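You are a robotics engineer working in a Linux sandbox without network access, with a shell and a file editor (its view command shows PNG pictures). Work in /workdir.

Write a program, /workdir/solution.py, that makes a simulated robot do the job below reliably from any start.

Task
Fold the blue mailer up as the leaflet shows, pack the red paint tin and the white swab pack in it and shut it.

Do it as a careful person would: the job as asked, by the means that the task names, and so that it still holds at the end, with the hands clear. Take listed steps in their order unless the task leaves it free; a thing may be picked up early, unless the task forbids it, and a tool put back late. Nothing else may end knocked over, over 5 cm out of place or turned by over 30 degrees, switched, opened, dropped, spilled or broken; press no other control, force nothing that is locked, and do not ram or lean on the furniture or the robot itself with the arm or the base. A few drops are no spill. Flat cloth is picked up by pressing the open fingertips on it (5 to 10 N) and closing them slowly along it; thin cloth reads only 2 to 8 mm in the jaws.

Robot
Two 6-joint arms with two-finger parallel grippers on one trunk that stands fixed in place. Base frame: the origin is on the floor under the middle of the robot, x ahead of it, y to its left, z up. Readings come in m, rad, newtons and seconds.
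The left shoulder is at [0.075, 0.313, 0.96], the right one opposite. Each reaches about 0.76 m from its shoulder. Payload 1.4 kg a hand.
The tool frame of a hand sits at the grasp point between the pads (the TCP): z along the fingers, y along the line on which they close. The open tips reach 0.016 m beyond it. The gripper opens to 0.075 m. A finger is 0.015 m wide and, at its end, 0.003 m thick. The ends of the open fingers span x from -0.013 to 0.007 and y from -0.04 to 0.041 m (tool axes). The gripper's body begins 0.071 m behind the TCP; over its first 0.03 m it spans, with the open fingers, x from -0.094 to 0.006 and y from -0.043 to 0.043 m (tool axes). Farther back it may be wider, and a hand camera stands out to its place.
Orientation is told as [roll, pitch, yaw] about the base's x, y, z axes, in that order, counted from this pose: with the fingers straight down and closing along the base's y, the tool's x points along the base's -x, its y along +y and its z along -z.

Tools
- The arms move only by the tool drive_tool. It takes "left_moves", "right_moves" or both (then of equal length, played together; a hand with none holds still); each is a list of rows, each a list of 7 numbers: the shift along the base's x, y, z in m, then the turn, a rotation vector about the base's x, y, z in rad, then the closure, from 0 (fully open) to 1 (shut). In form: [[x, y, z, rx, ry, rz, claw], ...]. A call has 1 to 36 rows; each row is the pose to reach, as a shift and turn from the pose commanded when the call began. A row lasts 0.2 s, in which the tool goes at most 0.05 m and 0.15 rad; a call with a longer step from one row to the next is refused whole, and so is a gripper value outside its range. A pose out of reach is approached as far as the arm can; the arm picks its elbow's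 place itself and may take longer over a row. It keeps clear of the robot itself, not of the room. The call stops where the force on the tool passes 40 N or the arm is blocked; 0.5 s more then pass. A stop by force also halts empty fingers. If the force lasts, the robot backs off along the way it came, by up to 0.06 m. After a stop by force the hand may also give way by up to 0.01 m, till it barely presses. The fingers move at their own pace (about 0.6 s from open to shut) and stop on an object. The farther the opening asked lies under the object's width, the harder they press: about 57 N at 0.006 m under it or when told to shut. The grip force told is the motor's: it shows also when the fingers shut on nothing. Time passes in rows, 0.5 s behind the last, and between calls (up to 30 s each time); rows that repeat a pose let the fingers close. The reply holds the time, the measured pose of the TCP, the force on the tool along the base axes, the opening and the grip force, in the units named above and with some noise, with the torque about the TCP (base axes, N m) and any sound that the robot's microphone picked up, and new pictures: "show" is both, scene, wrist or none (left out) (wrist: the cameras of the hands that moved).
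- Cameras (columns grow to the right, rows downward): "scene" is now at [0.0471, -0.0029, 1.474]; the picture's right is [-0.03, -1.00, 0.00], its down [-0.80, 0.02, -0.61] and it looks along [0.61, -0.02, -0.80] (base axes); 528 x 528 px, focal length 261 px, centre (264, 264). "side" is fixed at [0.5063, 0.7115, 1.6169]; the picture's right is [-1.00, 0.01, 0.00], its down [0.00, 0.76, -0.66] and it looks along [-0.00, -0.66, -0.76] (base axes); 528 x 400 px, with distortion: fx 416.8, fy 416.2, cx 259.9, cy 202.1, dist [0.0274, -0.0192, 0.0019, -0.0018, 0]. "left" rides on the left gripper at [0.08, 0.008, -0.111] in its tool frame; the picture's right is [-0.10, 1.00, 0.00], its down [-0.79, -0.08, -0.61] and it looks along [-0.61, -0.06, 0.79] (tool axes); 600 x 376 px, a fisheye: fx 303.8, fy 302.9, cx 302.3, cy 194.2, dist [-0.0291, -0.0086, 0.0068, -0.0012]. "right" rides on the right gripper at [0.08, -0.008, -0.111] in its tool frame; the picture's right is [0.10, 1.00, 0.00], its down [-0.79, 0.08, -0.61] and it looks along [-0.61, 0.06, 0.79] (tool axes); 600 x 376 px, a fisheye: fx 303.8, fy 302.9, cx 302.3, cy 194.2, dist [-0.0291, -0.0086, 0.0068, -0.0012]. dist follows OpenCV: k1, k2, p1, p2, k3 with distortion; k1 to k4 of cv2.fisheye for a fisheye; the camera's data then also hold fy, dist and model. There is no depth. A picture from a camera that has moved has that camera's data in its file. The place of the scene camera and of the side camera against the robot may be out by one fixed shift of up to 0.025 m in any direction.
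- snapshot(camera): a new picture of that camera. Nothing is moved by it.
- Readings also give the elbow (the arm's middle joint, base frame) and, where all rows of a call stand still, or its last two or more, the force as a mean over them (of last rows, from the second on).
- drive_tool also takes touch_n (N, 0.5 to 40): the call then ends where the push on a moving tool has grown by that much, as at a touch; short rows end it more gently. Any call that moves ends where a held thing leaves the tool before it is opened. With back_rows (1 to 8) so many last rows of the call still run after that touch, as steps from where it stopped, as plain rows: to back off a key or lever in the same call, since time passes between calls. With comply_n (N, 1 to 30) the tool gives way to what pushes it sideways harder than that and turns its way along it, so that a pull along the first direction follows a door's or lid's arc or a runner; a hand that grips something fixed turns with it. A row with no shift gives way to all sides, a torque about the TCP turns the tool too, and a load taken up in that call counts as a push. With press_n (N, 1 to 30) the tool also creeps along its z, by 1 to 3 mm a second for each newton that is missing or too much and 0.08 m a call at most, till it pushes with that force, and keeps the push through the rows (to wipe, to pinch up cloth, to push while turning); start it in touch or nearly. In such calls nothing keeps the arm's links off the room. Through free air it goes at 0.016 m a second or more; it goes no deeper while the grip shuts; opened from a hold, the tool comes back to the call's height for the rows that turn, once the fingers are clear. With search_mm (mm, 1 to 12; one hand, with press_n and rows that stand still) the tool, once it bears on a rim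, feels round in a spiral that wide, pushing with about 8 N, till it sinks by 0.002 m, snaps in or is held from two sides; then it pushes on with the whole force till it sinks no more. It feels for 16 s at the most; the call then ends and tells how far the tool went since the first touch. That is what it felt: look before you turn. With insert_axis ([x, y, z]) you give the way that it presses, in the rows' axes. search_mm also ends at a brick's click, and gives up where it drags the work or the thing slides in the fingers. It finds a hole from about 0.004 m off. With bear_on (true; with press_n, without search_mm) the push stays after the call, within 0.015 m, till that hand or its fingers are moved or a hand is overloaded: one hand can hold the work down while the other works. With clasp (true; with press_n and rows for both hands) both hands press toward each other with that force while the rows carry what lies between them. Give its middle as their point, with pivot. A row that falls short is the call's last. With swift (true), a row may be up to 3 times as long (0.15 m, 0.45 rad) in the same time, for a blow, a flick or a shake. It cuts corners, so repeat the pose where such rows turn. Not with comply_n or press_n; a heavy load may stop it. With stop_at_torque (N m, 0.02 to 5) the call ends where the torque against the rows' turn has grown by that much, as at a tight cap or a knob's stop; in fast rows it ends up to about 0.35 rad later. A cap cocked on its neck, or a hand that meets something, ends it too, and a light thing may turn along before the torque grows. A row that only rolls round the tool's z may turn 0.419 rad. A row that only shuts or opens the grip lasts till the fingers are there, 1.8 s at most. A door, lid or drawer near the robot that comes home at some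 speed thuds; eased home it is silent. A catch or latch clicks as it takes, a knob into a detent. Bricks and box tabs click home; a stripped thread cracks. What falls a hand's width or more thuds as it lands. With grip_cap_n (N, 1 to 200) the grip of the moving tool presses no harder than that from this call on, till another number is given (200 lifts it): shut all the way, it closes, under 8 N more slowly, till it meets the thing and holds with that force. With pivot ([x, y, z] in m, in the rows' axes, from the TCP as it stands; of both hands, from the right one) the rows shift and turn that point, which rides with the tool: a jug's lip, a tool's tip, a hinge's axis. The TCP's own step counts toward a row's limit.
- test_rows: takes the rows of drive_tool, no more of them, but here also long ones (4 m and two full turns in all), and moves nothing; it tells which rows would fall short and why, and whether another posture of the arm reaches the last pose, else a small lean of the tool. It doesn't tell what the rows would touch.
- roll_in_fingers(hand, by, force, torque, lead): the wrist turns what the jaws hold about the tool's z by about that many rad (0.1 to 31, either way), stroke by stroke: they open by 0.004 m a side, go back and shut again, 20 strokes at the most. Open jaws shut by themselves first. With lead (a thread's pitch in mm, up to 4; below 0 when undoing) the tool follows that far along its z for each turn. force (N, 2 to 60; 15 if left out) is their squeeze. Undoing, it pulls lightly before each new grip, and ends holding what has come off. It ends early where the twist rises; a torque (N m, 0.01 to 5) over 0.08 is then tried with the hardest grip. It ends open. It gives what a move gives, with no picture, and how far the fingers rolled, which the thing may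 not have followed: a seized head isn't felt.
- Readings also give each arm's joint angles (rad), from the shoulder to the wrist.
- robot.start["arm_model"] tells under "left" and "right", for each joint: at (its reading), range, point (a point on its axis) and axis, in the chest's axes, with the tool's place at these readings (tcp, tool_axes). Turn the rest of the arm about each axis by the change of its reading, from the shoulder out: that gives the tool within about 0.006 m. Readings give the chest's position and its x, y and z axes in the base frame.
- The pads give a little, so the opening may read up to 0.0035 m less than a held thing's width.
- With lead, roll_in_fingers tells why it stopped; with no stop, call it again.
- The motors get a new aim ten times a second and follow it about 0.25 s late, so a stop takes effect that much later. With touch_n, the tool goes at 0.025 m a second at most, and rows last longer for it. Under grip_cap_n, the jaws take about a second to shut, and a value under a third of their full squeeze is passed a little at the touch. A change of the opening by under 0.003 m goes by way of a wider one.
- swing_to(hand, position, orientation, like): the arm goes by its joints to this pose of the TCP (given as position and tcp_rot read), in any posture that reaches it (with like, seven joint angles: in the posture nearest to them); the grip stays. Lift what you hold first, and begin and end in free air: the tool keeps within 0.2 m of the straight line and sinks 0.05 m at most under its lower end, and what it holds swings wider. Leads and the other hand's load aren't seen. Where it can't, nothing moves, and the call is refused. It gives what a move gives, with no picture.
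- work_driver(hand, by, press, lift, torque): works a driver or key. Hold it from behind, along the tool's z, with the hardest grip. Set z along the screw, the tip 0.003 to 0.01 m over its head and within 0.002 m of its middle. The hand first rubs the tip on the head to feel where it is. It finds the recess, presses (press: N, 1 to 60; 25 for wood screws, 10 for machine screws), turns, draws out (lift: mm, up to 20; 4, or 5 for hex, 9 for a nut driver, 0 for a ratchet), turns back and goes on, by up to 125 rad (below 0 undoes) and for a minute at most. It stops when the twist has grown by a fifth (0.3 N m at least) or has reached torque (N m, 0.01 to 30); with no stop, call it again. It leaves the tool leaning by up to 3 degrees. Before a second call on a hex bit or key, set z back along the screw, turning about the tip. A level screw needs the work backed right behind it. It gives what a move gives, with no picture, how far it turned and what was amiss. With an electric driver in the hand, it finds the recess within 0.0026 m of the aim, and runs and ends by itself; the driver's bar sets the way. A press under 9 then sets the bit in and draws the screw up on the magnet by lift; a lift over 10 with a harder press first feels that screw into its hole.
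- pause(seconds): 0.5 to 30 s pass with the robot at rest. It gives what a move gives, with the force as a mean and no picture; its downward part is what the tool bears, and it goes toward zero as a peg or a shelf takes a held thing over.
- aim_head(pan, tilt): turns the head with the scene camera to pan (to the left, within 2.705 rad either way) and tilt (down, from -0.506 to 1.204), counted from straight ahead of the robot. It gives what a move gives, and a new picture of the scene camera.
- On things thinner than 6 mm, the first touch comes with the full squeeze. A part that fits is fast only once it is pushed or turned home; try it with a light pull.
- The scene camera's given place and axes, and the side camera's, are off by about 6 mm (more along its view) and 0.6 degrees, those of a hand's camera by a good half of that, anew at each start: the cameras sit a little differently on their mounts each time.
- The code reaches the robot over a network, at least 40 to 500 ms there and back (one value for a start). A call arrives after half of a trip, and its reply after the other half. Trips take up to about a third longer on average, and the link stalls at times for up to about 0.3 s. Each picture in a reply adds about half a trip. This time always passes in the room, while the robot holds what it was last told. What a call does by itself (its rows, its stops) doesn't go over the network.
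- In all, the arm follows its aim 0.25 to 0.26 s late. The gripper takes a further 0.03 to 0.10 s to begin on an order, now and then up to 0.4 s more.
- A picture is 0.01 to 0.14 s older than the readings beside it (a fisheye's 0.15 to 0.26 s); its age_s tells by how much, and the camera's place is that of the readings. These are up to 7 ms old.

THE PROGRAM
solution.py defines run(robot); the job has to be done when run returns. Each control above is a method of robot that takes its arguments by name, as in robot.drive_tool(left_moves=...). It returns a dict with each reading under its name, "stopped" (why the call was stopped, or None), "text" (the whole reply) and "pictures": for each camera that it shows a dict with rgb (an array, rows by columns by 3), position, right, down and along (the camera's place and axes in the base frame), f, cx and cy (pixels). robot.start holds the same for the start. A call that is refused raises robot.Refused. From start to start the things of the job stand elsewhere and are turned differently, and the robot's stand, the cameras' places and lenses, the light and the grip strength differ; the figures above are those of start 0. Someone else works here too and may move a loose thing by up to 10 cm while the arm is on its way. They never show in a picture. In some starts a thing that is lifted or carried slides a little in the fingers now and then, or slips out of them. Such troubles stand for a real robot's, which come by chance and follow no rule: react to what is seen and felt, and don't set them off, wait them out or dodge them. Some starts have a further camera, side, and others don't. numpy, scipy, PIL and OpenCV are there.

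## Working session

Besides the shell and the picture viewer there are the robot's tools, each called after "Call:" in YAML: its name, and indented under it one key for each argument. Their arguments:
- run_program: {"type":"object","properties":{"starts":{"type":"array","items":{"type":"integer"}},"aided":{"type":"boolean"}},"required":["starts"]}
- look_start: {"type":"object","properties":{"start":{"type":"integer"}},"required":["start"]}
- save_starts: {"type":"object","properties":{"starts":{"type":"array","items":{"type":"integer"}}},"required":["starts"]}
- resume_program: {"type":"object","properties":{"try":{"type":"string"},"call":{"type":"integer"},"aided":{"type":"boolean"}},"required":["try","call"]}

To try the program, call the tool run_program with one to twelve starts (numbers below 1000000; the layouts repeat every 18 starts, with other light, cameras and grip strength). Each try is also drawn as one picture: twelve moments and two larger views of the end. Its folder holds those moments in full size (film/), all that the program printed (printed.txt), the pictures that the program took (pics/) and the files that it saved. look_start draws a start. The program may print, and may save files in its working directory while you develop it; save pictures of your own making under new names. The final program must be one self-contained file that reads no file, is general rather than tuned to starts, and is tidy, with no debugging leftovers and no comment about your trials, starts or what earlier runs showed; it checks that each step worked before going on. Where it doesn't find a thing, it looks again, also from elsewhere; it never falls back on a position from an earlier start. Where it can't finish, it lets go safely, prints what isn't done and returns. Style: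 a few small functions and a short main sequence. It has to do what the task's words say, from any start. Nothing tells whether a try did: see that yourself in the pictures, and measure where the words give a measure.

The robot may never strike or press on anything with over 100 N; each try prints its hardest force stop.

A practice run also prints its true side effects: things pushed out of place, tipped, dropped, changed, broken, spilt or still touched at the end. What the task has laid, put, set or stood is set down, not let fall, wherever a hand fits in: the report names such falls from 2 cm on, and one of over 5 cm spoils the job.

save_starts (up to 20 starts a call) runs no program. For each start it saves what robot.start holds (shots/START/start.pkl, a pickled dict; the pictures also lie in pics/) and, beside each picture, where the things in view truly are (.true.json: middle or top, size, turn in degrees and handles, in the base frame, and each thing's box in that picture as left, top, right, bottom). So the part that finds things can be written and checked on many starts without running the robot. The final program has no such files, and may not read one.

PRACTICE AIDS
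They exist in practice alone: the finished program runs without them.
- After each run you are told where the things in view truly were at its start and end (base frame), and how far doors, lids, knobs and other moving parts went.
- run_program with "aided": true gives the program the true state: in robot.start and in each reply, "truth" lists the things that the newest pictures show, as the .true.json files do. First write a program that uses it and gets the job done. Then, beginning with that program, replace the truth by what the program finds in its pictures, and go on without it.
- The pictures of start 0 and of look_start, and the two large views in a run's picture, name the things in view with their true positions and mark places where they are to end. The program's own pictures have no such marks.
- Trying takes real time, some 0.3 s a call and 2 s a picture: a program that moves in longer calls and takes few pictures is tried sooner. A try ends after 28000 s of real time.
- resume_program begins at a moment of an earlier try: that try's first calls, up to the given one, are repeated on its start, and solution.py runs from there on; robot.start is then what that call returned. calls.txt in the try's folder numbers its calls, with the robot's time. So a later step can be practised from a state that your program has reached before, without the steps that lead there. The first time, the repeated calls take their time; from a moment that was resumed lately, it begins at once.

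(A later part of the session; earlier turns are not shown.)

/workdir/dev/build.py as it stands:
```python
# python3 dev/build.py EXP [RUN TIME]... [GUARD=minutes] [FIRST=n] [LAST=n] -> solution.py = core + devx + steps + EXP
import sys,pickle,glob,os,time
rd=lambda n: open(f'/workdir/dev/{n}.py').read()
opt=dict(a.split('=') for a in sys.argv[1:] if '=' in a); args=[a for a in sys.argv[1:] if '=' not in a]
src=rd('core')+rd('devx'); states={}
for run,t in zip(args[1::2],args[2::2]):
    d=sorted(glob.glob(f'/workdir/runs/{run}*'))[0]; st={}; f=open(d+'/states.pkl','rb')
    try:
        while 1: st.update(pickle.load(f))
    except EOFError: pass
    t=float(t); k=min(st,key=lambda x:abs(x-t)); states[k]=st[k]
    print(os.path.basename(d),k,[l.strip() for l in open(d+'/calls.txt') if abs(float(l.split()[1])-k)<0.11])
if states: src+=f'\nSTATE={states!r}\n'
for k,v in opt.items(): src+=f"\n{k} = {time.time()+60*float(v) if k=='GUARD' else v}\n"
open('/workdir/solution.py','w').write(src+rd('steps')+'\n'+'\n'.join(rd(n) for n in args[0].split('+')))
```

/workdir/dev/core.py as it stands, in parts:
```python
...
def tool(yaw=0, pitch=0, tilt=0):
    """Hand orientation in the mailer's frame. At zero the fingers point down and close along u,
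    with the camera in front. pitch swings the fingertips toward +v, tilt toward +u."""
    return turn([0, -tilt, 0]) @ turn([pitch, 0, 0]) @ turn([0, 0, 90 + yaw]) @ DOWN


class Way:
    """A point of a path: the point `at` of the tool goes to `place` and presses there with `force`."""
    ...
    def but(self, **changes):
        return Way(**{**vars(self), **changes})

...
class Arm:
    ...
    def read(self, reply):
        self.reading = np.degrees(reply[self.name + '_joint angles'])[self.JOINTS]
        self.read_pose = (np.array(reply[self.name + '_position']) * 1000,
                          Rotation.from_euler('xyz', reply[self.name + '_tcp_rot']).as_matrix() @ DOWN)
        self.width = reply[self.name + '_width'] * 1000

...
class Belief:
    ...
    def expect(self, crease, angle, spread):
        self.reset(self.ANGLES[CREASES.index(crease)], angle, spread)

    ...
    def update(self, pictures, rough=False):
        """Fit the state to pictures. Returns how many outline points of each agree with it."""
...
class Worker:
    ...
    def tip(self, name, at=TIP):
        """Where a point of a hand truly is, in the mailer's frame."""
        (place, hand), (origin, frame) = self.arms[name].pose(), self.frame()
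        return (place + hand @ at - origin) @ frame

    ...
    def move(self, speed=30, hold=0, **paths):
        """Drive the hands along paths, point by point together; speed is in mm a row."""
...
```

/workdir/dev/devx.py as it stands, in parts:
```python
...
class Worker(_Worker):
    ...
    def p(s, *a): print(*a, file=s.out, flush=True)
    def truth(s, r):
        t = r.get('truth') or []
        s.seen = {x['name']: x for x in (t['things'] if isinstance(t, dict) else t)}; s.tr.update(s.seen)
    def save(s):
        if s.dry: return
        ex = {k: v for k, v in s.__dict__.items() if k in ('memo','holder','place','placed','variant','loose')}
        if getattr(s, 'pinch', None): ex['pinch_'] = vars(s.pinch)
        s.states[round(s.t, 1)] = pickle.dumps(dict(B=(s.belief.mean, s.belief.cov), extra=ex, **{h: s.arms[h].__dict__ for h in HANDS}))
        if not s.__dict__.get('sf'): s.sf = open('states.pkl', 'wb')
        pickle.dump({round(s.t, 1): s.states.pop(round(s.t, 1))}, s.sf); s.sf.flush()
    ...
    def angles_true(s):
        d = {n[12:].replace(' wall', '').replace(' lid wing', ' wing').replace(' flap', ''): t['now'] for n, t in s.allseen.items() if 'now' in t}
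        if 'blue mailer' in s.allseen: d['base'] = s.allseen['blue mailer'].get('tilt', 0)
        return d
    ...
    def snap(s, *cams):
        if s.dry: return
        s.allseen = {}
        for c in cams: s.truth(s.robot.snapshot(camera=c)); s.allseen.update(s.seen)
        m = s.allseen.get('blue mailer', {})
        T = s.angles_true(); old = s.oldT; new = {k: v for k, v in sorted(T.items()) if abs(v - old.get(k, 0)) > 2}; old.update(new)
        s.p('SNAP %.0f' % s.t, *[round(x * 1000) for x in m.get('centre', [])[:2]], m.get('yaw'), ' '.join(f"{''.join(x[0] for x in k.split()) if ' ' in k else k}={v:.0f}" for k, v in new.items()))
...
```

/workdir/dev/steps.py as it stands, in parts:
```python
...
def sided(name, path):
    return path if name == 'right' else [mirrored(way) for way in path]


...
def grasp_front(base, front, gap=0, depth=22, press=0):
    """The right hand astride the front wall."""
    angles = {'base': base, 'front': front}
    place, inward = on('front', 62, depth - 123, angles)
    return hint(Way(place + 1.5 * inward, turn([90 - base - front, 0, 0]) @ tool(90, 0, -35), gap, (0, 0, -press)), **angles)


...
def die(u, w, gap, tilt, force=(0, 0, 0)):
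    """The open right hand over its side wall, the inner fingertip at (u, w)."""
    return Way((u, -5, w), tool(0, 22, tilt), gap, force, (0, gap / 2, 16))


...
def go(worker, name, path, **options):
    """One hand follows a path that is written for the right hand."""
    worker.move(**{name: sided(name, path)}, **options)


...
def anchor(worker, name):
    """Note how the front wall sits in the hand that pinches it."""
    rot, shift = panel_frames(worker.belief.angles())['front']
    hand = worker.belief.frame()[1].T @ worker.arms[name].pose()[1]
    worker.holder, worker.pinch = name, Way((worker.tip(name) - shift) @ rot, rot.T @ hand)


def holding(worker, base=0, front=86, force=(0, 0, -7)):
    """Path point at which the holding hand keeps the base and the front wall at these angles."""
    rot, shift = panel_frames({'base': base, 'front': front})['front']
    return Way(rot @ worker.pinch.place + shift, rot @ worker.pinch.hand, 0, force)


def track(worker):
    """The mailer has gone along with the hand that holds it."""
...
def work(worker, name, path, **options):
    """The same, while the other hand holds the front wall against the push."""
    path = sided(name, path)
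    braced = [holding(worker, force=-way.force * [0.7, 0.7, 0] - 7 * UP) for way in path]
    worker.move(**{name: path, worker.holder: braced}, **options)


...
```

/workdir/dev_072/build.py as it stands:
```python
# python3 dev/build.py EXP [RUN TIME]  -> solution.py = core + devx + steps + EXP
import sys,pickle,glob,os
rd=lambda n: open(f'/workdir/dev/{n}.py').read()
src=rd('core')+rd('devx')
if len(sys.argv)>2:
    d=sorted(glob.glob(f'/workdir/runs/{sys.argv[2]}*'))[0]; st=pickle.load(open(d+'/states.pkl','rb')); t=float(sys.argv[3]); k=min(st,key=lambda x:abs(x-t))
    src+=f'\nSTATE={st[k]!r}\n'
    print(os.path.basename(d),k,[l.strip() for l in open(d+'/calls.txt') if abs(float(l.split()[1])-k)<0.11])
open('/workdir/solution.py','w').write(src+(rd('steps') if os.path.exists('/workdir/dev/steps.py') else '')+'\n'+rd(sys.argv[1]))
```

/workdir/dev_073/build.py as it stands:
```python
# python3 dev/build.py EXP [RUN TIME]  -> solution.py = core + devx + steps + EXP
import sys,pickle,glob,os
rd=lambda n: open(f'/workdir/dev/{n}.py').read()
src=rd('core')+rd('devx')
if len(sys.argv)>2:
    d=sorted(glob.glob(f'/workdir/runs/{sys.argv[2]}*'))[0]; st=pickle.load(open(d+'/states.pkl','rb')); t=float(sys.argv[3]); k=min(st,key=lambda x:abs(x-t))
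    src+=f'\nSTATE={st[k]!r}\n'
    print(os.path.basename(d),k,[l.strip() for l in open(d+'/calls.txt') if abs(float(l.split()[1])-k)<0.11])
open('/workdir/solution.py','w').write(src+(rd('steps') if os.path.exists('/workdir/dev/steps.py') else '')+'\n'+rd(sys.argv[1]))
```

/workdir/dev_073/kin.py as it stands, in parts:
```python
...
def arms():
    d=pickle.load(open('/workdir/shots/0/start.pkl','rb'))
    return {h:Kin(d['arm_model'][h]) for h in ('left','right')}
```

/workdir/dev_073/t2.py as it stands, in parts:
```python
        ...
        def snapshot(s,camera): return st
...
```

```bash
cd /workdir; cat > dev/e31.py <<'E'
def seat(u, w, gap, force=0, pitch=50):
    """The right hand astride its side wall, the edge of its body at height w over the wall."""
    return Way((u, -32, w), tool(0, pitch, 0), gap, (0, 0, -force), (6, 0, -71))

def fine(w):
    if w.dry: return
    w.allseen = {}; w.truth(w.robot.snapshot(camera='scene')); w.allseen.update(w.seen); T = w.angles_true()
    w.p('   fine', {k: round(T[k], 1) for k in ('left top', 'left inner', 'left outer', 'back', 'front') if k in T}, 'grip', w.reply['left_finger_force'], 'tip', w.tip('left'))

def run(robot):
    w=Worker(robot); B=w.belief; name='left'
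    if w.dry:
        w.placed=True; w.place=(370,-10)
        for k,a in {'back':84,'front':86,'left outer':90,'left top':80,'left inner':99,'left front ear':90,'left back ear':90,'right front ear':90,'right back ear':90}.items(): B.expect(k,a,1)
        go(w,'right',[grasp_front(0,86)]); anchor(w,'right'); go(w,'left',[die(58,90,56,-10)])
    work(w, name, [die(58, 56, 56, -10, (0, 0, -3)), die(62, 46, 44, -3, (2, 0, -2))], speed=6)
    fine(w)
    work(w, name, [die(68, 32, 34, 0, (2, 0, -1)), die(74, 28, 28, 0, (1, 0, 0)), seat(86.5, 76, 26)], speed=6)
    track(w); fine(w)
    work(w, name, [seat(87.5, 68, 24)], speed=3, hold=1); fine(w); w.snap('side','left')
    work(w, name, [seat(87.5, 67, 24, 8)], speed=3, hold=1); fine(w); w.snap('side')
    work(w, name, [seat(87.5, 67, 24, 12)], speed=3, hold=1); fine(w)
    for gap in (16, 12, 8.5):
        work(w, name, [seat(99.5-gap/2, 67, gap, 12)]*4, speed=1, hold=1); fine(w)
    work(w, name, [seat(95, 67, 8.5, 20)], speed=1, hold=1); fine(w)
    work(w, name, [seat(93, 67, 13, 20)], speed=1, hold=1); fine(w)
    work(w, name, [seat(93, 67, 13, 0), seat(88, 72, 24)], speed=3, hold=1); fine(w)
E
python3 dev/build.py e31 075_start8 270.9 075_start4 290.6; python3 dev/dry.py 8 x=370 y=-10 c | cut -c1-200 | tail -20; ls shots/8/pics shots/4/pics | grep side
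```

```text
075_start8 270.9 ['129 270.9 s drive_tool', '130 271.0 s snapshot']
075_start4 290.6 ['138 290.6 s drive_tool', '139 290.7 s snapshot']
time 30
leg 8 {'l': [-88, -32, 68], 'r': [62, -62, 43]} {} [l body/left top -1] [l body/left inner -1] [l body/left outer 0] [l body/left front ear 4]
leg 9 {'l': [-88, -32, 67], 'r': [62, -62, 43]} {} [l body/left front ear 4] [l body/left outer -0] [l body/left top -2] [l body/left inner -9]
leg 10 {'l': [-88, -32, 67], 'r': [62, -62, 43]} {} [l body/left front ear 4] [l body/left outer -0] [l body/left top -2] [l body/left inner -9]
leg 11 {'l': [-92, -32, 67], 'r': [62, -62, 43]} {} [l body/left front ear 2] [l body/left outer 0] [l body/left top -2] [l body/left inner -13] [l tip/left inner -13] [l finger/left inner -10] [l tip
leg 12 {'l': [-92, -32, 67], 'r': [62, -62, 43]} {} [l tip/left back ear -13] [l tip/left inner -13] [l finger/left front ear -6] [l finger/left back ear -13] [l finger/left inner -9] [l body/left fro
leg 13 {'l': [-92, -32, 67], 'r': [62, -62, 43]} {} [l tip/left back ear -13] [l tip/left inner -13] [l finger/left front ear -6] [l finger/left back ear -13] [l finger/left inner -9] [l body/left fro
leg 14 {'l': [-92, -32, 67], 'r': [62, -62, 43]} {} [l tip/left back ear -13] [l tip/left inner -13] [l finger/left front ear -6] [l finger/left back ear -13] [l finger/left inner -9] [l body/left fro
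leg 15 {'l': [-94, -32, 67], 'r': [62, -62, 43]} {} [l tip/left back ear -13] [l tip/left inner -13] [l finger/left front ear -6] [l finger/left back ear -12] [l finger/left inner -10] [l body/left fr
leg 16 {'l': [-94, -32, 67], 'r': [62, -62, 43]} {} [l tip/left back ear -13] [l tip/left outer -10] [l tip/left inner -12] [l finger/left front ear -6] [l finger/left back ear -9] [l finger/left oute
leg 17 {'l': [-94, -32, 67], 'r': [62, -62, 43]} {} [l tip/left back ear -13] [l tip/left outer -10] [l tip/left inner -12] [l finger/left front ear -6] [l finger/left back ear -9] [l finger/left oute
leg 18 {'l': [-94, -32, 67], 'r': [62, -62, 43]} {} [l tip/left back ear -13] [l tip/left outer -10] [l tip/left inner -12] [l finger/left front ear -6] [l finger/left back ear -9] [l finger/left oute
leg 19 {'l': [-95, -32, 67], 'r': [62, -62, 43]} {} [l tip/left back ear -13] [l tip/left outer -10] [l tip/left inner -10] [l finger/left front ear -6] [l finger/left back ear -13] [l finger/left out
leg 20 {'l': [-95, -32, 67], 'r': [62, -62, 43]} {} [l tip/left back ear -12] [l tip/left outer -10] [l tip/left inner -8] [l finger/left front ear -6] [l finger/left back ear -13] [l finger/left oute
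leg 21 {'l': [-95, -32, 67], 'r': [62, -62, 43]} {} [l tip/left back ear -12] [l tip/left outer -10] [l tip/left inner -8] [l finger/left front ear -6] [l finger/left back ear -13] [l finger/left oute
leg 22 {'l': [-95, -32, 67], 'r': [62, -62, 43]} {} [l tip/left back ear -12] [l tip/left outer -10] [l tip/left inner -8] [l finger/left front ear -6] [l finger/left back ear -13] [l finger/left oute
leg 23 {'l': [-95, -32, 67], 'r': [62, -62, 43]} {} [l tip/left back ear -12] [l tip/left outer -10] [l tip/left inner -8] [l finger/left front ear -6] [l finger/left back ear -13] [l finger/left oute
leg 24 {'l': [-93, -32, 67], 'r': [62, -62, 43]} {} [l tip/left back ear -13] [l tip/left outer -10] [l tip/left inner -13] [l finger/left front ear -6] [l finger/left back ear -10] [l finger/left out
leg 25 {'l': [-93, -32, 67], 'r': [62, -62, 43]} {} [l tip/left back ear -13] [l tip/left outer -10] [l tip/left inner -13] [l finger/left front ear -6] [l finger/left back ear -10] [l finger/left out
leg 26 {'l': [-88, -32, 72], 'r': [62, -62, 43]} {} [l tip/left back ear -13] [l tip/left inner -11] [l finger/left front ear -6] [l finger/left back ear -13] [l finger/left inner -11] [l body/left fr
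000_side.json
000_side.png
000_side.true.json
000_side.json
000_side.png
000_side.true.json
```

Call:
resume_program:
  try: "075_start8"
  call: 129
  aided: true

```text
start 8: the program ran to its end; ended at 296 s after 26 calls; force stops 0; side effects: kit box front is still touched; kit box left inner is still touched; picture: runs/076_start8/film.png
truly, at the start (base frame, m): blue mailer middle [0.309, 0.053, 0.741], turned -67.0 degrees; red paint tin middle [0.378, 0.376, 0.749], turned 141.0 degrees; blue mailer inside top [0.313, 0.054, 0.743], turned -67.0 degrees; white swab pack middle [0.307, -0.279, 0.75], turned 136.0 degrees; blue mailer right front ear middle [0.274, -0.094, 0.741], turned to -0.0 degrees (shut 90.0, open 0.0); blue mailer front wall middle [0.225, 0.017, 0.741], turned to 0.0 degrees (shut 90.0, open 0.0); blue mailer right outer wall middle [0.361, -0.068, 0.741], turned to -0.0 degrees (shut 90.0, open 0.0); blue mailer right wall top middle [0.375, -0.1, 0.741], turned to 0.0 degrees (shut 90.0, open 0.0); blue mailer right inner wall middle [0.389, -0.133, 0.741], turned to 0.0 degrees (shut 90.0, open 0.0); blue mailer right back ear middle [0.44, -0.023, 0.741], turned to 0.0 degrees (shut 90.0, open 0.0); blue mailer back wall middle [0.393, 0.089, 0.741], turned to -0.0 degrees (shut 90.0, open 0.0); blue mailer left back ear middle [0.344, 0.2, 0.741], turned to 0.0 degrees (shut 90.0, open 0.0); blue mailer left front ear middle [0.178, 0.128, 0.741], turned to -0.0 degrees (shut 90.0, open 0.0); blue mailer left wall top middle [0.243, 0.206, 0.741], turned to 0.0 degrees (shut 90.0, open 0.0); blue mailer left inner wall middle [0.229, 0.238, 0.741], turned to 0.0 degrees (shut 90.0, open 0.0); blue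 mailer left outer wall middle [0.257, 0.173, 0.741], turned to -0.0 degrees (shut 90.0, open 0.0)
truly, at the end (base frame, m): blue mailer middle [0.382, -0.015, 0.741], turned -96.0 degrees; red paint tin middle [0.436, 0.326, 0.749], turned 180.0 degrees; blue mailer inside top [0.386, -0.015, 0.743], turned -96.0 degrees; white swab pack middle [0.435, -0.319, 0.75], turned 180.0 degrees; blue mailer left back ear middle [0.428, 0.076, 0.776], turned to 89.3 degrees (shut 90.0, open 0.0); blue mailer left inner wall middle [0.39, 0.069, 0.778], turned to 90.7 degrees (shut 90.0, open 0.0); blue mailer left outer wall middle [0.392, 0.084, 0.774], turned to 88.9 degrees (shut 90.0, open 0.0); blue mailer left wall top middle [0.391, 0.081, 0.808], turned to 73.8 degrees (shut 90.0, open 0.0); blue mailer right front ear middle [0.335, -0.109, 0.776], turned to 83.0 degrees (shut 90.0, open 0.0); blue mailer left front ear middle [0.355, 0.084, 0.776], turned to 89.3 degrees (shut 90.0, open 0.0); blue mailer front wall middle [0.319, -0.008, 0.773], turned to 82.5 degrees (shut 90.0, open 0.0); blue mailer right outer wall middle [0.369, -0.145, 0.742], turned to 0.4 degrees (shut 90.0, open 0.0); blue mailer back wall middle [0.445, -0.021, 0.774], turned to 82.5 degrees (shut 90.0, open 0.0); blue mailer right back ear middle [0.409, -0.113, 0.776], turned to 89.2 degrees (shut 90.0, open 0.0); blue mailer left lid wing middle [0.467, 0.088, 0.864], turned to -1.3 degrees (shut 90.0, open 0.0); blue mailer right wall top middle [0.365, -0.181, 0.742], turned to -0.0 degrees (shut 90.0, open 0.0)
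truly, parts that move: blue mailer right front ear turns from 90 (shut) to 0 (open) degrees: -0 at the start, -0 to 162.3 on the way, 83 at the end; blue mailer front wall turns from 90 (shut) to 0 (open) degrees: 0 at the start, 0 to 85.6 on the way, 82.5 at the end; blue mailer right outer wall turns from 90 (shut) to 0 (open) degrees: -0 at the start, -0 to 0.5 on the way, 0.4 at the end; blue mailer right wall top turns from 90 (shut) to 0 (open) degrees: 0 at the start, 0 to 0 on the way, -0 at the end; blue mailer right inner wall turns from 90 (shut) to 0 (open) degrees: 0 at the start, 0 to 0 on the way, -0 at the end; blue mailer right back ear turns from 90 (shut) to 0 (open) degrees: 0 at the start, -4.8 to 171.9 on the way, 89.2 at the end; blue mailer back wall turns from 90 (shut) to 0 (open) degrees: -0 at the start, -0 to 139.4 on the way, 82.5 at the end; blue mailer left back ear turns from 90 (shut) to 0 (open) degrees: 0 at the start, -5.5 to 172 on the way, 89.3 at the end
```

```bash
cd /workdir; ls runs | tail -3
```

```text
075_start8
075_start9
076_start8
```

```bash
cd /workdir; cut -c1-190 runs/076_start8/out.txt; ls runs/076_start8/pics | grep png | tail -22
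```

```text
t=272.7/878 R e -3,4,2 L -68,16,53 e -6,21,7 F -1,-2,-1 w44.5
   >> stopped in row 5 (left hand): the held thing left the tool; the commanded pose is now the measured one []
t=273.9/885 L -71,-4,42 e -9,1,-4 F 0,1,-1 w44.5 R e 0,2,0
   fine {'left top': 76.4, 'left inner': 69.4, 'left outer': 88.1, 'back': 82.6, 'front': 82.6} grip 0.8 tip [-92.7  -4.7  41.6]
t=277.6/899 R e -1,2,0 L -88,-40,76 e -1,-8,0 F 1,1,-3 w25.8
   fine {'left top': 75.8, 'left inner': 87.2, 'left outer': 88.9, 'back': 82.6, 'front': 82.5} grip 1.1 tip [-86.7  23.6  22.4]
t=279.8/911 R e -1,2,0 L -87,-35,75 e 0,-3,7 F 2,6,-8 w21.7
   fine {'left top': 76.5, 'left inner': 89.8, 'left outer': 90.0, 'back': 82.8, 'front': 82.7} grip 1.5 tip [-87.   35.4  23. ]
SNAP 280 381 -15 -96.0 back=83 front=83 lbe=92 lfe=92 li=90 lo=90 lt=76 rbe=89 rfe=83
t=281.8/923 R e -1,2,0 L -86,-34,74 e 2,-2,7 F 2,7,-21 w23.9
   fine {'left top': 79.2, 'left inner': 84.6, 'left outer': 89.4, 'back': 82.9, 'front': 82.8} grip 1.6 tip [-84.7  37.3  23.4]
SNAP 282 381 -15 -96.0 li=84 lt=79
t=283.2/931 R e -1,2,0 L -85,-33,74 e 2,-1,7 F 1,10,-27 w23.9
   fine {'left top': 81.5, 'left inner': 82.3, 'left outer': 89.4, 'back': 83.1, 'front': 82.9} grip 1.4 tip [-83.8  38.5  24. ]
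t=285.8/941 R e -1,2,0 L -89,-33,75 e 3,-1,8 F 0,4,-22 w17.9
   fine {'left top': 79.1, 'left inner': 90.2, 'left outer': 89.1, 'back': 83.2, 'front': 83.1} grip 23.6 tip [-86.4  38.4  25.3]
t=288.0/948 R e -1,2,0 L -89,-33,76 e 4,-1,9 F 2,3,-22 w16.3
   fine {'left top': 76.8, 'left inner': 93.9, 'left outer': 89.2, 'back': 83.0, 'front': 82.9} grip 38.8 tip [-86.6  38.6  25.5]
t=289.9/958 R e -1,2,0 L -90,-32,76 e 5,0,9 F -1,4,-21 w15.6
   fine {'left top': 75.5, 'left inner': 95.9, 'left outer': 89.2, 'back': 82.9, 'front': 82.9} grip 35.3 tip [-87.9  39.3  25.5]
t=291.6/966 R e -1,2,0 L -91,-35,71 e 4,-3,4 F 0,4,-35 w15.2
   fine {'left top': 74.8, 'left inner': 97.2, 'left outer': 89.3, 'back': 82.9, 'front': 82.8} grip 33.0 tip [-88.3  35.6  20.4]
t=292.9/972 R e -1,2,0 L -90,-33,72 e 3,-2,5 F 5,7,-35 w15.2
   fine {'left top': 74.4, 'left inner': 97.7, 'left outer': 89.4, 'back': 82.8, 'front': 82.7} grip 22.2 tip [-87.   37.2  20.9]
t=296.1/988 R e -1,3,1 L -87,-33,77 e 1,-1,5 F -1,0,1 w23.9
   fine {'left top': 73.8, 'left inner': 90.7, 'left outer': 88.9, 'back': 82.5, 'front': 82.5} grip 0.7 tip [-86.2  37.8  25.6]
162_scene.png
164_scene.png
166_scene.png
167_side.png
168_left.png
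170_scene.png
171_side.png
173_scene.png
175_scene.png
177_scene.png
179_scene.png
181_scene.png
183_scene.png
185_scene.png
```

```bash
cd /workdir; python3 - <<'E'
from PIL import Image
a=Image.open('runs/076_start8/pics/171_side.png').crop((220,120,420,300)).resize((800,720),Image.LANCZOS)
b=Image.open('runs/076_start8/pics/168_left.png')
c=Image.new('RGB',(1400,720)); c.paste(a,(0,0)); c.paste(b,(800,0))
d=Image.open('runs/076_start8/pics/183_scene.png').crop((170,240,340,340)).resize((585,344),Image.LANCZOS); c.paste(d,(800,376)); c.save('pics/a.png')
E
```

```text
(no output)
```

View /workdir/pics/a.png

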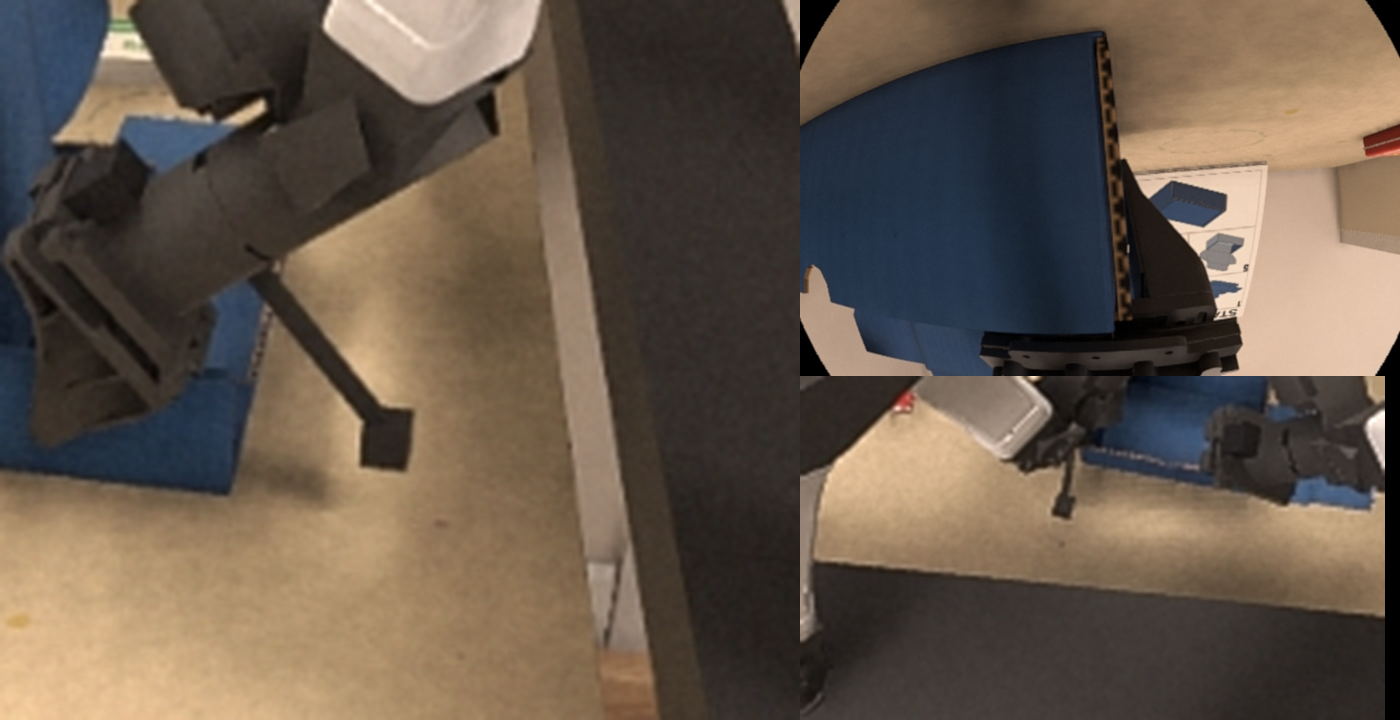

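```bash
cd /workdir; python3 - <<'E'
s=open('dev/e31.py').read()
i=s.index("    work(w, name, [seat(87.5, 68, 24)]")
s=s[:i]+'''    work(w, name, [seat(87.5, 74, 24)], speed=3); 
    work(w, name, [seat(94.5, 76, 0)], speed=3, hold=3, grip_cap_n=45); fine(w)
    work(w, name, [seat(94.5, 76, 0)], speed=3, hold=3, grip_cap_n=6); fine(w)
    work(w, name, [seat(94.5, 70, 0, 8)], speed=2, hold=1); fine(w)
    work(w, name, [seat(94.5, 70, 0, 14)], speed=2, hold=1); fine(w)
    work(w, name, [seat(94.5, 70, 12, 14)], speed=2, hold=3, grip_cap_n=200); fine(w)
    work(w, name, [seat(93, 72, 13, 0), seat(88, 78, 24)], speed=3, hold=1); fine(w)
'''
open('dev/e31.py','w').write(s)
E
python3 dev/build.py e31 075_start8 270.9
```

```text
075_start8 270.9 ['129 270.9 s drive_tool', '130 271.0 s snapshot']
```

Call:
resume_program:
  try: "075_start8"
  call: 129
  aided: true

```text
start 8: the program ran to its end; ended at 290 s after 18 calls; force stops 0; side effects: kit box front is still touched; kit box left inner is still touched; picture: runs/077_start8/film.png
truly, at the start (base frame, m): blue mailer middle [0.309, 0.053, 0.741], turned -67.0 degrees; red paint tin middle [0.378, 0.376, 0.749], turned 141.0 degrees; blue mailer inside top [0.313, 0.054, 0.743], turned -67.0 degrees; white swab pack middle [0.307, -0.279, 0.75], turned 136.0 degrees; blue mailer right front ear middle [0.274, -0.094, 0.741], turned to -0.0 degrees (shut 90.0, open 0.0); blue mailer front wall middle [0.225, 0.017, 0.741], turned to 0.0 degrees (shut 90.0, open 0.0); blue mailer right outer wall middle [0.361, -0.068, 0.741], turned to -0.0 degrees (shut 90.0, open 0.0); blue mailer right wall top middle [0.375, -0.1, 0.741], turned to 0.0 degrees (shut 90.0, open 0.0);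 blue mailer right inner wall middle [0.389, -0.133, 0.741], turned to 0.0 degrees (shut 90.0, open 0.0); blue mailer right back ear middle [0.44, -0.023, 0.741], turned to 0.0 degrees (shut 90.0, open 0.0); blue mailer back wall middle [0.393, 0.089, 0.741], turned to -0.0 degrees (shut 90.0, open 0.0); blue mailer left back ear middle [0.344, 0.2, 0.741], turned to 0.0 degrees (shut 90.0, open 0.0); blue mailer left front ear middle [0.178, 0.128, 0.741], turned to -0.0 degrees (shut 90.0, open 0.0); blue mailer left wall top middle [0.243, 0.206, 0.741], turned to 0.0 degrees (shut 90.0, open 0.0); blue mailer left inner wall middle [0.229, 0.238, 0.741], turned to 0.0 degrees (shut 90.0, open 0.0); blue mailer left outer wall middle [0.257, 0.173, 0.741], turned to -0.0 degrees (shut 90.0, open 0.0)
truly, at the end (base frame, m): blue mailer middle [0.38, -0.015, 0.741], turned -95.0 degrees; red paint tin middle [0.436, 0.326, 0.749], turned 180.0 degrees; blue mailer inside top [0.384, -0.015, 0.743], turned -95.0 degrees; white swab pack middle [0.435, -0.319, 0.75], turned 180.0 degrees; blue mailer left back ear middle [0.425, 0.077, 0.776], turned to 89.3 degrees (shut 90.0, open 0.0); blue mailer left inner wall middle [0.387, 0.069, 0.778], turned to 96.2 degrees (shut 90.0, open 0.0); blue mailer left outer wall middle [0.389, 0.084, 0.774], turned to 89.0 degrees (shut 90.0, open 0.0); blue mailer left wall top middle [0.388, 0.081, 0.808], turned to 68.1 degrees (shut 90.0, open 0.0); blue mailer right front ear middle [0.334, -0.109, 0.776], turned to 83.0 degrees (shut 90.0, open 0.0); blue mailer left front ear middle [0.352, 0.083, 0.776], turned to 89.4 degrees (shut 90.0, open 0.0); blue mailer front wall middle [0.317, -0.009, 0.773], turned to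 82.7 degrees (shut 90.0, open 0.0); blue mailer right outer wall middle [0.369, -0.145, 0.742], turned to 0.4 degrees (shut 90.0, open 0.0); blue mailer back wall middle [0.443, -0.02, 0.774], turned to 82.3 degrees (shut 90.0, open 0.0); blue mailer right back ear middle [0.409, -0.113, 0.776], turned to 89.2 degrees (shut 90.0, open 0.0); blue mailer left lid wing middle [0.465, 0.089, 0.863], turned to -0.5 degrees (shut 90.0, open 0.0); blue mailer right wall top middle [0.365, -0.181, 0.742], turned to -0.0 degrees (shut 90.0, open 0.0)
truly, parts that move: blue mailer right front ear turns from 90 (shut) to 0 (open) degrees: -0 at the start, -0 to 83 on the way, 83 at the end; blue mailer front wall turns from 90 (shut) to 0 (open) degrees: 0 at the start, 0 to 83.7 on the way, 82.7 at the end; blue mailer right outer wall turns from 90 (shut) to 0 (open) degrees: -0 at the start, -0 to 0.5 on the way, 0.4 at the end; blue mailer right wall top turns from 90 (shut) to 0 (open) degrees: 0 at the start, 0 to 0 on the way, -0 at the end; blue mailer right inner wall turns from 90 (shut) to 0 (open) degrees: 0 at the start, 0 to 0 on the way, 0 at the end; blue mailer right back ear turns from 90 (shut) to 0 (open) degrees: 0 at the start, 0 to 89.3 on the way, 89.2 at the end; blue mailer back wall turns from 90 (shut) to 0 (open) degrees: -0 at the start, -0 to 84 on the way, 82.3 at the end; blue mailer left back ear turns from 90 (shut) to 0 (open) degrees: 0 at the start, 0 to 91 on the way, 89.3 at the end
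```

```bash
cd /workdir; cut -c1-170 runs/$(ls runs | tail -1)/out.txt
```

```text
t=272.7/13 R e -2,3,2 L -70,15,52 e -8,21,6 F -1,-1,-1 w44.5
   >> stopped in row 5 (left hand): the held thing left the tool; the commanded pose is now the measured one []
t=273.7/15 L -69,-4,43 e -7,1,-3 F 1,3,-2 w44.5 R e 0,3,0
   fine {'left top': 78.6, 'left inner': 67.2, 'left outer': 88.3, 'back': 82.5, 'front': 82.5} grip 0.7 tip [-91.1  -4.5  41.9]
t=277.6/25 R e -1,2,0 L -86,-39,76 e 0,-7,0 F 1,2,-4 w28.9
   fine {'left top': 75.7, 'left inner': 89.4, 'left outer': 89.3, 'back': 82.5, 'front': 82.4} grip 0.5 tip [-86.   26.3  23.7]
t=279.3/29 R e 0,2,0 L -87,-35,76 e 0,-3,2 F 0,2,-4 w21.7
t=281.1/33 R e 0,1,-1 L -93,-34,76 e 1,-2,0 F -2,-1,1 w8.4
   fine {'left top': 69.1, 'left inner': 110.9, 'left outer': 90.0, 'back': 82.7, 'front': 82.7} grip 40.2 tip [-93.1  36.1  24.7]
t=282.6/37 R e -1,2,0 L -94,-34,76 e 1,-2,0 F -3,-1,1 w8.4
   fine {'left top': 69.1, 'left inner': 110.9, 'left outer': 90.0, 'back': 82.8, 'front': 82.7} grip 40.1 tip [-93.4  35.8  24.5]
t=284.3/41 R e -1,1,-1 L -93,-34,76 e 2,-2,6 F 0,3,-20 w8.4
   fine {'left top': 69.0, 'left inner': 111.0, 'left outer': 90.0, 'back': 82.8, 'front': 82.7} grip 40.3 tip [-91.9  36.7  24.8]
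t=285.8/45 R e -1,1,-1 L -92,-34,76 e 2,-2,6 F 0,4,-28 w8.4
   fine {'left top': 69.2, 'left inner': 110.8, 'left outer': 90.0, 'back': 82.8, 'front': 82.8} grip 40.7 tip [-91.2  36.8  24.6]
t=287.4/48 R e -1,2,0 L -91,-34,76 e 4,-2,6 F 1,8,-27 w11.8
   fine {'left top': 69.8, 'left inner': 109.0, 'left outer': 89.8, 'back': 82.8, 'front': 82.8} grip 0.1 tip [-89.2  37.6  25.7]
t=290.1/54 R e 0,2,-1 L -86,-33,78 e 2,-1,0 F 0,0,1 w24.3
   fine {'left top': 68.1, 'left inner': 96.2, 'left outer': 89.0, 'back': 82.3, 'front': 82.7} grip 0.4 tip [-86.2  37.2  27.1]
```

```bash
cd /workdir; python3 - <<'E'
s=open('dev/e31.py').read()
i=s.index("    work(w, name, [seat(87.5, 74, 24)]")
s=s[:i]+'''    work(w, name, [seat(87.5, 75, 24)], speed=3); 
    work(w, name, [seat(94.5, 77, 0)], speed=3, hold=5, grip_cap_n=7); fine(w)
    work(w, name, [seat(94.5, 77, 0)], speed=3, hold=5, grip_cap_n=10); fine(w)
    if w.arms[name].width > 10:
        work(w, name, [seat(94.5, 77, 0)], speed=3, hold=3, grip_cap_n=45); fine(w)
        work(w, name, [seat(94.5, 77, 12)], speed=3, hold=2); fine(w)
        work(w, name, [seat(94.5, 77, 0)], speed=3, hold=4, grip_cap_n=6); fine(w)
    work(w, name, [seat(94.5, 73, 0, 6)], speed=2, hold=1); fine(w)
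    work(w, name, [seat(94.5, 70, 0, 10)], speed=2, hold=1); fine(w)
    work(w, name, [seat(94.5, 70, 0, 15)], speed=2, hold=1); fine(w)
    work(w, name, [seat(94.5, 70, 12, 14)], speed=2, hold=3, grip_cap_n=200); fine(w)
    work(w, name, [seat(93, 72, 13, 0), seat(88, 78, 24)], speed=3, hold=1); fine(w)
'''
open('dev/e31.py','w').write(s)
E
python3 dev/build.py e31 075_start8 270.9
```

```text
075_start8 270.9 ['129 270.9 s drive_tool', '130 271.0 s snapshot']
```

Call:
resume_program:
  try: "075_start8"
  call: 129
  aided: true

```text
start 8: the program ran to its end; ended at 297 s after 26 calls; force stops 0; side effects: kit box front is still touched; picture: runs/078_start8/film.png
truly, at the start (base frame, m): blue mailer middle [0.309, 0.053, 0.741], turned -67.0 degrees; red paint tin middle [0.378, 0.376, 0.749], turned 141.0 degrees; blue mailer inside top [0.313, 0.054, 0.743], turned -67.0 degrees; white swab pack middle [0.307, -0.279, 0.75], turned 136.0 degrees; blue mailer right front ear middle [0.274, -0.094, 0.741], turned to -0.0 degrees (shut 90.0, open 0.0); blue mailer front wall middle [0.225, 0.017, 0.741], turned to 0.0 degrees (shut 90.0, open 0.0); blue mailer right outer wall middle [0.361, -0.068, 0.741], turned to -0.0 degrees (shut 90.0, open 0.0); blue mailer right wall top middle [0.375, -0.1, 0.741], turned to 0.0 degrees (shut 90.0, open 0.0); blue mailer right inner wall middle [0.389, -0.133, 0.741], turned to 0.0 degrees (shut 90.0, open 0.0); blue mailer right back ear middle [0.44, -0.023, 0.741], turned to 0.0 degrees (shut 90.0, open 0.0); blue mailer back wall middle [0.393, 0.089, 0.741], turned to -0.0 degrees (shut 90.0, open 0.0); blue mailer left back ear middle [0.344, 0.2, 0.741], turned to 0.0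 degrees (shut 90.0, open 0.0); blue mailer left front ear middle [0.178, 0.128, 0.741], turned to -0.0 degrees (shut 90.0, open 0.0); blue mailer left wall top middle [0.243, 0.206, 0.741], turned to 0.0 degrees (shut 90.0, open 0.0); blue mailer left inner wall middle [0.229, 0.238, 0.741], turned to 0.0 degrees (shut 90.0, open 0.0); blue mailer left outer wall middle [0.257, 0.173, 0.741], turned to -0.0 degrees (shut 90.0, open 0.0)
truly, at the end (base frame, m): blue mailer middle [0.382, -0.015, 0.742], turned -96.0 degrees; red paint tin middle [0.436, 0.326, 0.749], turned 180.0 degrees; blue mailer inside top [0.386, -0.015, 0.743], turned -96.0 degrees; white swab pack middle [0.435, -0.319, 0.75], turned 180.0 degrees; blue mailer left outer wall middle [0.391, 0.083, 0.774], turned to 89.6 degrees (shut 90.0, open 0.0); blue mailer left inner wall middle [0.391, 0.076, 0.776], turned to 99.4 degrees (shut 90.0, open 0.0); blue mailer left back ear middle [0.427, 0.076, 0.776], turned to 89.5 degrees (shut 90.0, open 0.0); blue mailer left wall top middle [0.391, 0.08, 0.807], turned to 79.9 degrees (shut 90.0, open 0.0); blue mailer right front ear middle [0.336, -0.109, 0.776], turned to 83.0 degrees (shut 90.0, open 0.0); blue mailer left front ear middle [0.355, 0.083, 0.776], turned to 89.5 degrees (shut 90.0, open 0.0); blue mailer front wall middle [0.319, -0.009, 0.773], turned to 83.4 degrees (shut 90.0, open 0.0); blue mailer right outer wall middle [0.369, -0.145, 0.742], turned to 0.4 degrees (shut 90.0, open 0.0); blue mailer right back ear middle [0.409, -0.113, 0.776], turned to 89.2 degrees (shut 90.0, open 0.0); blue mailer back wall middle [0.444, -0.021, 0.774], turned to 83.6 degrees (shut 90.0, open 0.0); blue mailer left lid wing middle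 [0.464, 0.089, 0.864], turned to -0.4 degrees (shut 90.0, open 0.0); blue mailer right wall top middle [0.366, -0.181, 0.742], turned to -0.0 degrees (shut 90.0, open 0.0)
truly, parts that move: blue mailer right front ear turns from 90 (shut) to 0 (open) degrees: -0 at the start, -0 to 83 on the way, 83 at the end; blue mailer front wall turns from 90 (shut) to 0 (open) degrees: 0 at the start, 0 to 83.7 on the way, 83.4 at the end; blue mailer right outer wall turns from 90 (shut) to 0 (open) degrees: -0 at the start, -0 to 0.5 on the way, 0.4 at the end; blue mailer right wall top turns from 90 (shut) to 0 (open) degrees: 0 at the start, 0 to 0 on the way, -0 at the end; blue mailer right inner wall turns from 90 (shut) to 0 (open) degrees: 0 at the start, 0 to 0 on the way, 0 at the end; blue mailer right back ear turns from 90 (shut) to 0 (open) degrees: 0 at the start, 0 to 89.3 on the way, 89.2 at the end; blue mailer back wall turns from 90 (shut) to 0 (open) degrees: -0 at the start, -0 to 84 on the way, 83.6 at the end; blue mailer left back ear turns from 90 (shut) to 0 (open) degrees: 0 at the start, 0 to 91.4 on the way, 89.5 at the end
```

```bash
cd /workdir; cut -c1-170 runs/$(ls runs | tail -1)/out.txt | tail -n +7 | sed "s/'left outer.*} //; s/'left //g"
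```

```text
t=279.4/37 R e 0,2,0 L -89,-36,75 e -1,-4,0 F 1,4,-5 w20.9
t=281.6/42 R e -1,2,-1 L -92,-35,76 e 3,-3,-1 F -2,-1,1 w16.7
   fine {top': 74.7, inner': 96.9, grip 4.7 tip [-90.3  34.6  24.2]
t=283.5/46 R e -1,2,-1 L -92,-35,76 e 3,-3,-1 F -2,-1,0 w15.2
   fine {top': 72.6, inner': 100.0, grip 7.6 tip [-90.8  35.1  24.4]
t=285.0/50 R e -1,2,-1 L -94,-36,76 e 1,-3,-1 F -1,-1,-2 w8.4
   fine {top': 69.3, inner': 110.7, grip 40.3 tip [-93.4  34.6  24.6]
t=286.3/54 R e -1,3,-1 L -94,-35,77 e 0,-3,0 F -2,-2,1 w11.8
   fine {top': 69.0, inner': 108.9, grip 0.7 tip [-93.6  35.2  24.8]
t=288.6/60 R e -1,2,-1 L -95,-35,77 e 0,-3,0 F -1,0,0 w8.7
   fine {top': 68.9, inner': 111.2, grip 17.4 tip [-94.4  35.5  24.7]
t=290.1/65 R e -1,2,-1 L -94,-35,76 e 1,-3,3 F 1,2,-14 w8.7
   fine {top': 69.0, inner': 111.1, grip 17.8 tip [-92.7  35.6  24.8]
t=291.4/69 R e -1,2,-1 L -94,-35,76 e 1,-3,6 F 1,5,-24 w8.7
   fine {top': 69.7, inner': 110.3, grip 17.5 tip [-92.2  35.9  24.4]
t=292.9/73 R e -1,3,-1 L -92,-35,75 e 2,-3,5 F 0,5,-28 w8.7
   fine {top': 72.2, inner': 107.9, grip 18.2 tip [-90.3  35.7  23.8]
t=294.5/77 R e -2,4,0 L -91,-34,75 e 4,-2,5 F 1,8,-26 w12.2
   fine {top': 79.8, inner': 99.5, grip 0.7 tip [-89.2  37.1  24.7]
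t=297.2/84 R e -1,4,-1 L -91,-37,76 e -3,-5,-2 F 0,1,2 w23.9
   >>  ['heard: click, click']
   fine {top': 79.9, inner': 99.4, grip 0.1 tip [-92.   33.2  23.8]
```

```bash
cd /workdir; python3 - <<'E'
s=open('dev/e31.py').read()
i=s.index("    work(w, name, [seat(87.5, 75, 24)]")
s=s[:i]+'''    work(w, name, [seat(87.5, 76, 24), seat(94.5, 77, 0)], speed=3, hold=3); fine(w)
    tight = w.arms[name].width
    work(w, name, [seat(94.5, 77, tight + 3.5)], speed=3, hold=1)
    work(w, name, [seat(94.5, 77, tight)], speed=3, hold=2); fine(w)
    work(w, name, [seat(94.5, 73, tight, 6)], speed=2, hold=1); fine(w)
    work(w, name, [seat(94.5, 70, tight, 12)], speed=2, hold=1); fine(w)
    w.move(speed=2, hold=1, left=sided('left', [seat(94.5, 70, tight, 12)]), right=[holding(w, front=92)]); fine(w)
    work(w, name, [seat(94.5, 70, 14, 12)], speed=2, hold=3); fine(w)
    work(w, name, [seat(94.5, 70, 22, 12).but(hand=tool(0, 50, 6))], speed=2, hold=1); fine(w)
    work(w, name, [seat(93, 72, 22, 0), seat(88, 78, 24)], speed=3, hold=1); fine(w)
'''
s=s.replace("'left outer', 'back'","'back'")
open('dev/e31.py','w').write(s)
E
python3 dev/build.py e31 075_start8 270.9
```

```text
075_start8 270.9 ['129 270.9 s drive_tool', '130 271.0 s snapshot']
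```

Call:
resume_program:
  try: "075_start8"
  call: 129
  aided: true

```text
start 8: the program ran to its end; ended at 295 s after 22 calls; force stops 0; side effects: kit box front is still touched; picture: runs/079_start8/film.png
truly, at the start (base frame, m): blue mailer middle [0.309, 0.053, 0.741], turned -67.0 degrees; red paint tin middle [0.378, 0.376, 0.749], turned 141.0 degrees; blue mailer inside top [0.313, 0.054, 0.743], turned -67.0 degrees; white swab pack middle [0.307, -0.279, 0.75], turned 136.0 degrees; blue mailer right front ear middle [0.274, -0.094, 0.741], turned to -0.0 degrees (shut 90.0, open 0.0); blue mailer front wall middle [0.225, 0.017, 0.741], turned to 0.0 degrees (shut 90.0, open 0.0); blue mailer right outer wall middle [0.361, -0.068, 0.741], turned to -0.0 degrees (shut 90.0, open 0.0); blue mailer right wall top middle [0.375, -0.1, 0.741], turned to 0.0 degrees (shut 90.0, open 0.0); blue mailer right inner wall middle [0.389, -0.133, 0.741], turned to 0.0 degrees (shut 90.0, open 0.0); blue mailer right back ear middle [0.44, -0.023, 0.741], turned to 0.0 degrees (shut 90.0, open 0.0); blue mailer back wall middle [0.393, 0.089, 0.741], turned to -0.0 degrees (shut 90.0, open 0.0); blue mailer left back ear middle [0.344, 0.2, 0.741], turned to 0.0 degrees (shut 90.0, open 0.0); blue mailer left front ear middle [0.178, 0.128, 0.741], turned to -0.0 degrees (shut 90.0, open 0.0); blue mailer left wall top middle [0.243, 0.206, 0.741], turned to 0.0 degrees (shut 90.0, open 0.0); blue mailer left inner wall middle [0.229, 0.238, 0.741], turned to 0.0 degrees (shut 90.0, open 0.0); blue mailer left outer wall middle [0.257, 0.173, 0.741], turned to -0.0 degrees (shut 90.0, open 0.0)
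truly, at the end (base frame, m): blue mailer middle [0.381, -0.015, 0.742], turned -95.0 degrees; red paint tin middle [0.436, 0.326, 0.749], turned 180.0 degrees; blue mailer inside top [0.385, -0.015, 0.744], turned -95.0 degrees; white swab pack middle [0.435, -0.319, 0.75], turned 180.0 degrees; blue mailer left inner wall middle [0.389, 0.076, 0.776], turned to 95.0 degrees (shut 90.0, open 0.0); blue mailer left outer wall middle [0.39, 0.083, 0.775], turned to 89.6 degrees (shut 90.0, open 0.0); blue mailer left back ear middle [0.426, 0.076, 0.776], turned to 89.7 degrees (shut 90.0, open 0.0); blue mailer left wall top middle [0.389, 0.08, 0.807], turned to 84.3 degrees (shut 90.0, open 0.0); blue mailer right front ear middle [0.335, -0.109, 0.776], turned to 83.0 degrees (shut 90.0, open 0.0); blue mailer left front ear middle [0.353, 0.083, 0.776], turned to 89.8 degrees (shut 90.0, open 0.0); blue mailer front wall middle [0.318, -0.009, 0.773], turned to 83.6 degrees (shut 90.0, open 0.0); blue mailer right outer wall middle [0.369, -0.145, 0.742], turned to 0.4 degrees (shut 90.0, open 0.0); blue mailer right back ear middle [0.408, -0.113, 0.776], turned to 89.2 degrees (shut 90.0, open 0.0); blue mailer back wall middle [0.443, -0.021, 0.775], turned to 83.8 degrees (shut 90.0, open 0.0); blue mailer left lid wing middle [0.462, 0.089, 0.865], turned to -0.4 degrees (shut 90.0, open 0.0); blue mailer right wall top middle [0.365, -0.181, 0.743], turned to -0.0 degrees (shut 90.0, open 0.0)
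truly, parts that move: blue mailer right front ear turns from 90 (shut) to 0 (open) degrees: -0 at the start, -0 to 83 on the way, 83 at the end; blue mailer front wall turns from 90 (shut) to 0 (open) degrees: 0 at the start, 0 to 88 on the way, 83.6 at the end; blue mailer right outer wall turns from 90 (shut) to 0 (open) degrees: -0 at the start, -0 to 0.5 on the way, 0.4 at the end; blue mailer right wall top turns from 90 (shut) to 0 (open) degrees: 0 at the start, 0 to 0 on the way, -0 at the end; blue mailer right inner wall turns from 90 (shut) to 0 (open) degrees: 0 at the start, 0 to 0 on the way, 0 at the end; blue mailer right back ear turns from 90 (shut) to 0 (open) degrees: 0 at the start, 0 to 89.3 on the way, 89.2 at the end; blue mailer back wall turns from 90 (shut) to 0 (open) degrees: -0 at the start, -0 to 84 on the way, 83.8 at the end; blue mailer left back ear turns from 90 (shut) to 0 (open) degrees: 0 at the start, 0 to 90.4 on the way, 89.7 at the end
```

```bash
cd /workdir; cut -c1-170 runs/$(ls runs | tail -1)/out.txt | tail -n +7 | sed "s/'left //g"
```

```text
t=279.7/29 R e -1,1,0 L -94,-37,77 e 1,-5,0 F -4,-1,1 w8.4
   fine {top': 68.9, inner': 111.2, 'back': 82.7, 'front': 82.7} grip 48.3 tip [-93.3  32.8  24.2]
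t=280.9/32 R e -1,2,0 L -93,-36,77 e 1,-4,0 F -2,-2,1 w11.8
t=282.2/34 R e -1,2,0 L -94,-36,77 e 1,-4,0 F -2,0,0 w8.7
   fine {top': 69.3, inner': 110.8, 'back': 82.8, 'front': 82.7} grip 19.2 tip [-93.2  34.6  25.5]
t=283.9/38 R e -1,3,0 L -94,-36,76 e 1,-4,3 F 0,5,-14 w8.7
   fine {top': 69.3, inner': 110.7, 'back': 82.8, 'front': 82.7} grip 19.0 tip [-92.4  34.5  24.7]
t=285.5/42 R e -1,2,0 L -93,-36,75 e 2,-4,5 F 3,8,-26 w8.7
   fine {top': 69.8, inner': 110.2, 'back': 82.8, 'front': 82.7} grip 19.3 tip [-91.3  34.6  24.5]
t=287.6/48 R e 0,2,0 L -93,-36,76 e 2,-4,5 F 1,8,-26 w8.7
   fine {top': 73.1, inner': 107.1, 'back': 83.0, 'front': 88.0} grip 19.1 tip [-91.4  35.4  25. ]
t=289.9/54 R e -1,2,0 L -90,-35,74 e 4,-3,4 F 1,8,-24 w14.1
   >>  ['heard: click, click']
   fine {top': 83.7, inner': 95.6, 'back': 83.7, 'front': 83.6} grip 0.5 tip [-88.6  36.6  24.9]
t=292.0/59 R e -1,2,1 L -87,-36,74 e 8,-4,4 F 1,7,-22 w22.0
   fine {top': 84.3, inner': 95.0, 'back': 83.8, 'front': 83.5} grip 1.5 tip [-89.5  36.3  24.6]
t=295.1/66 R e -2,2,1 L -90,-37,77 e -2,-5,-1 F 0,0,2 w23.9
   fine {top': 84.3, inner': 95.0, 'back': 83.8, 'front': 83.6} grip 0.1 tip [-90.5  33.2  25. ]
```

```bash
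cd /workdir; python3 - <<'E'
s=open('dev/e31.py').read()
i=s.index("    work(w, name, [seat(87.5, 76, 24), seat")
s=s[:i]+'''    work(w, name, [seat(87.5, 76, 26), seat(94.5, 77, 0)], speed=4, hold=3); fine(w)
    tight = w.arms[name].width
    def mv(path, hold=1, speed=2): w.move(speed=speed, hold=hold, left=sided('left', path), right=[holding(w, front=92)]); fine(w)
    mv([seat(94.5, 77, tight + 5)], speed=3)
    mv([seat(94.5, 77, tight + 1.2)], hold=2)
    mv([seat(94.5, 71, tight + 1.2, 8)])
    mv([seat(94.5, 70, tight + 1.2, 12)])
    mv([seat(94.5, 70, 14, 12)], hold=3)
    work(w, name, [seat(93, 72, 22, 0), seat(88, 78, 24)], speed=3, hold=1); fine(w)
'''
open('dev/e31.py','w').write(s)
E
python3 dev/build.py e31 075_start8 270.9
```

```text
075_start8 270.9 ['129 270.9 s drive_tool', '130 271.0 s snapshot']
```

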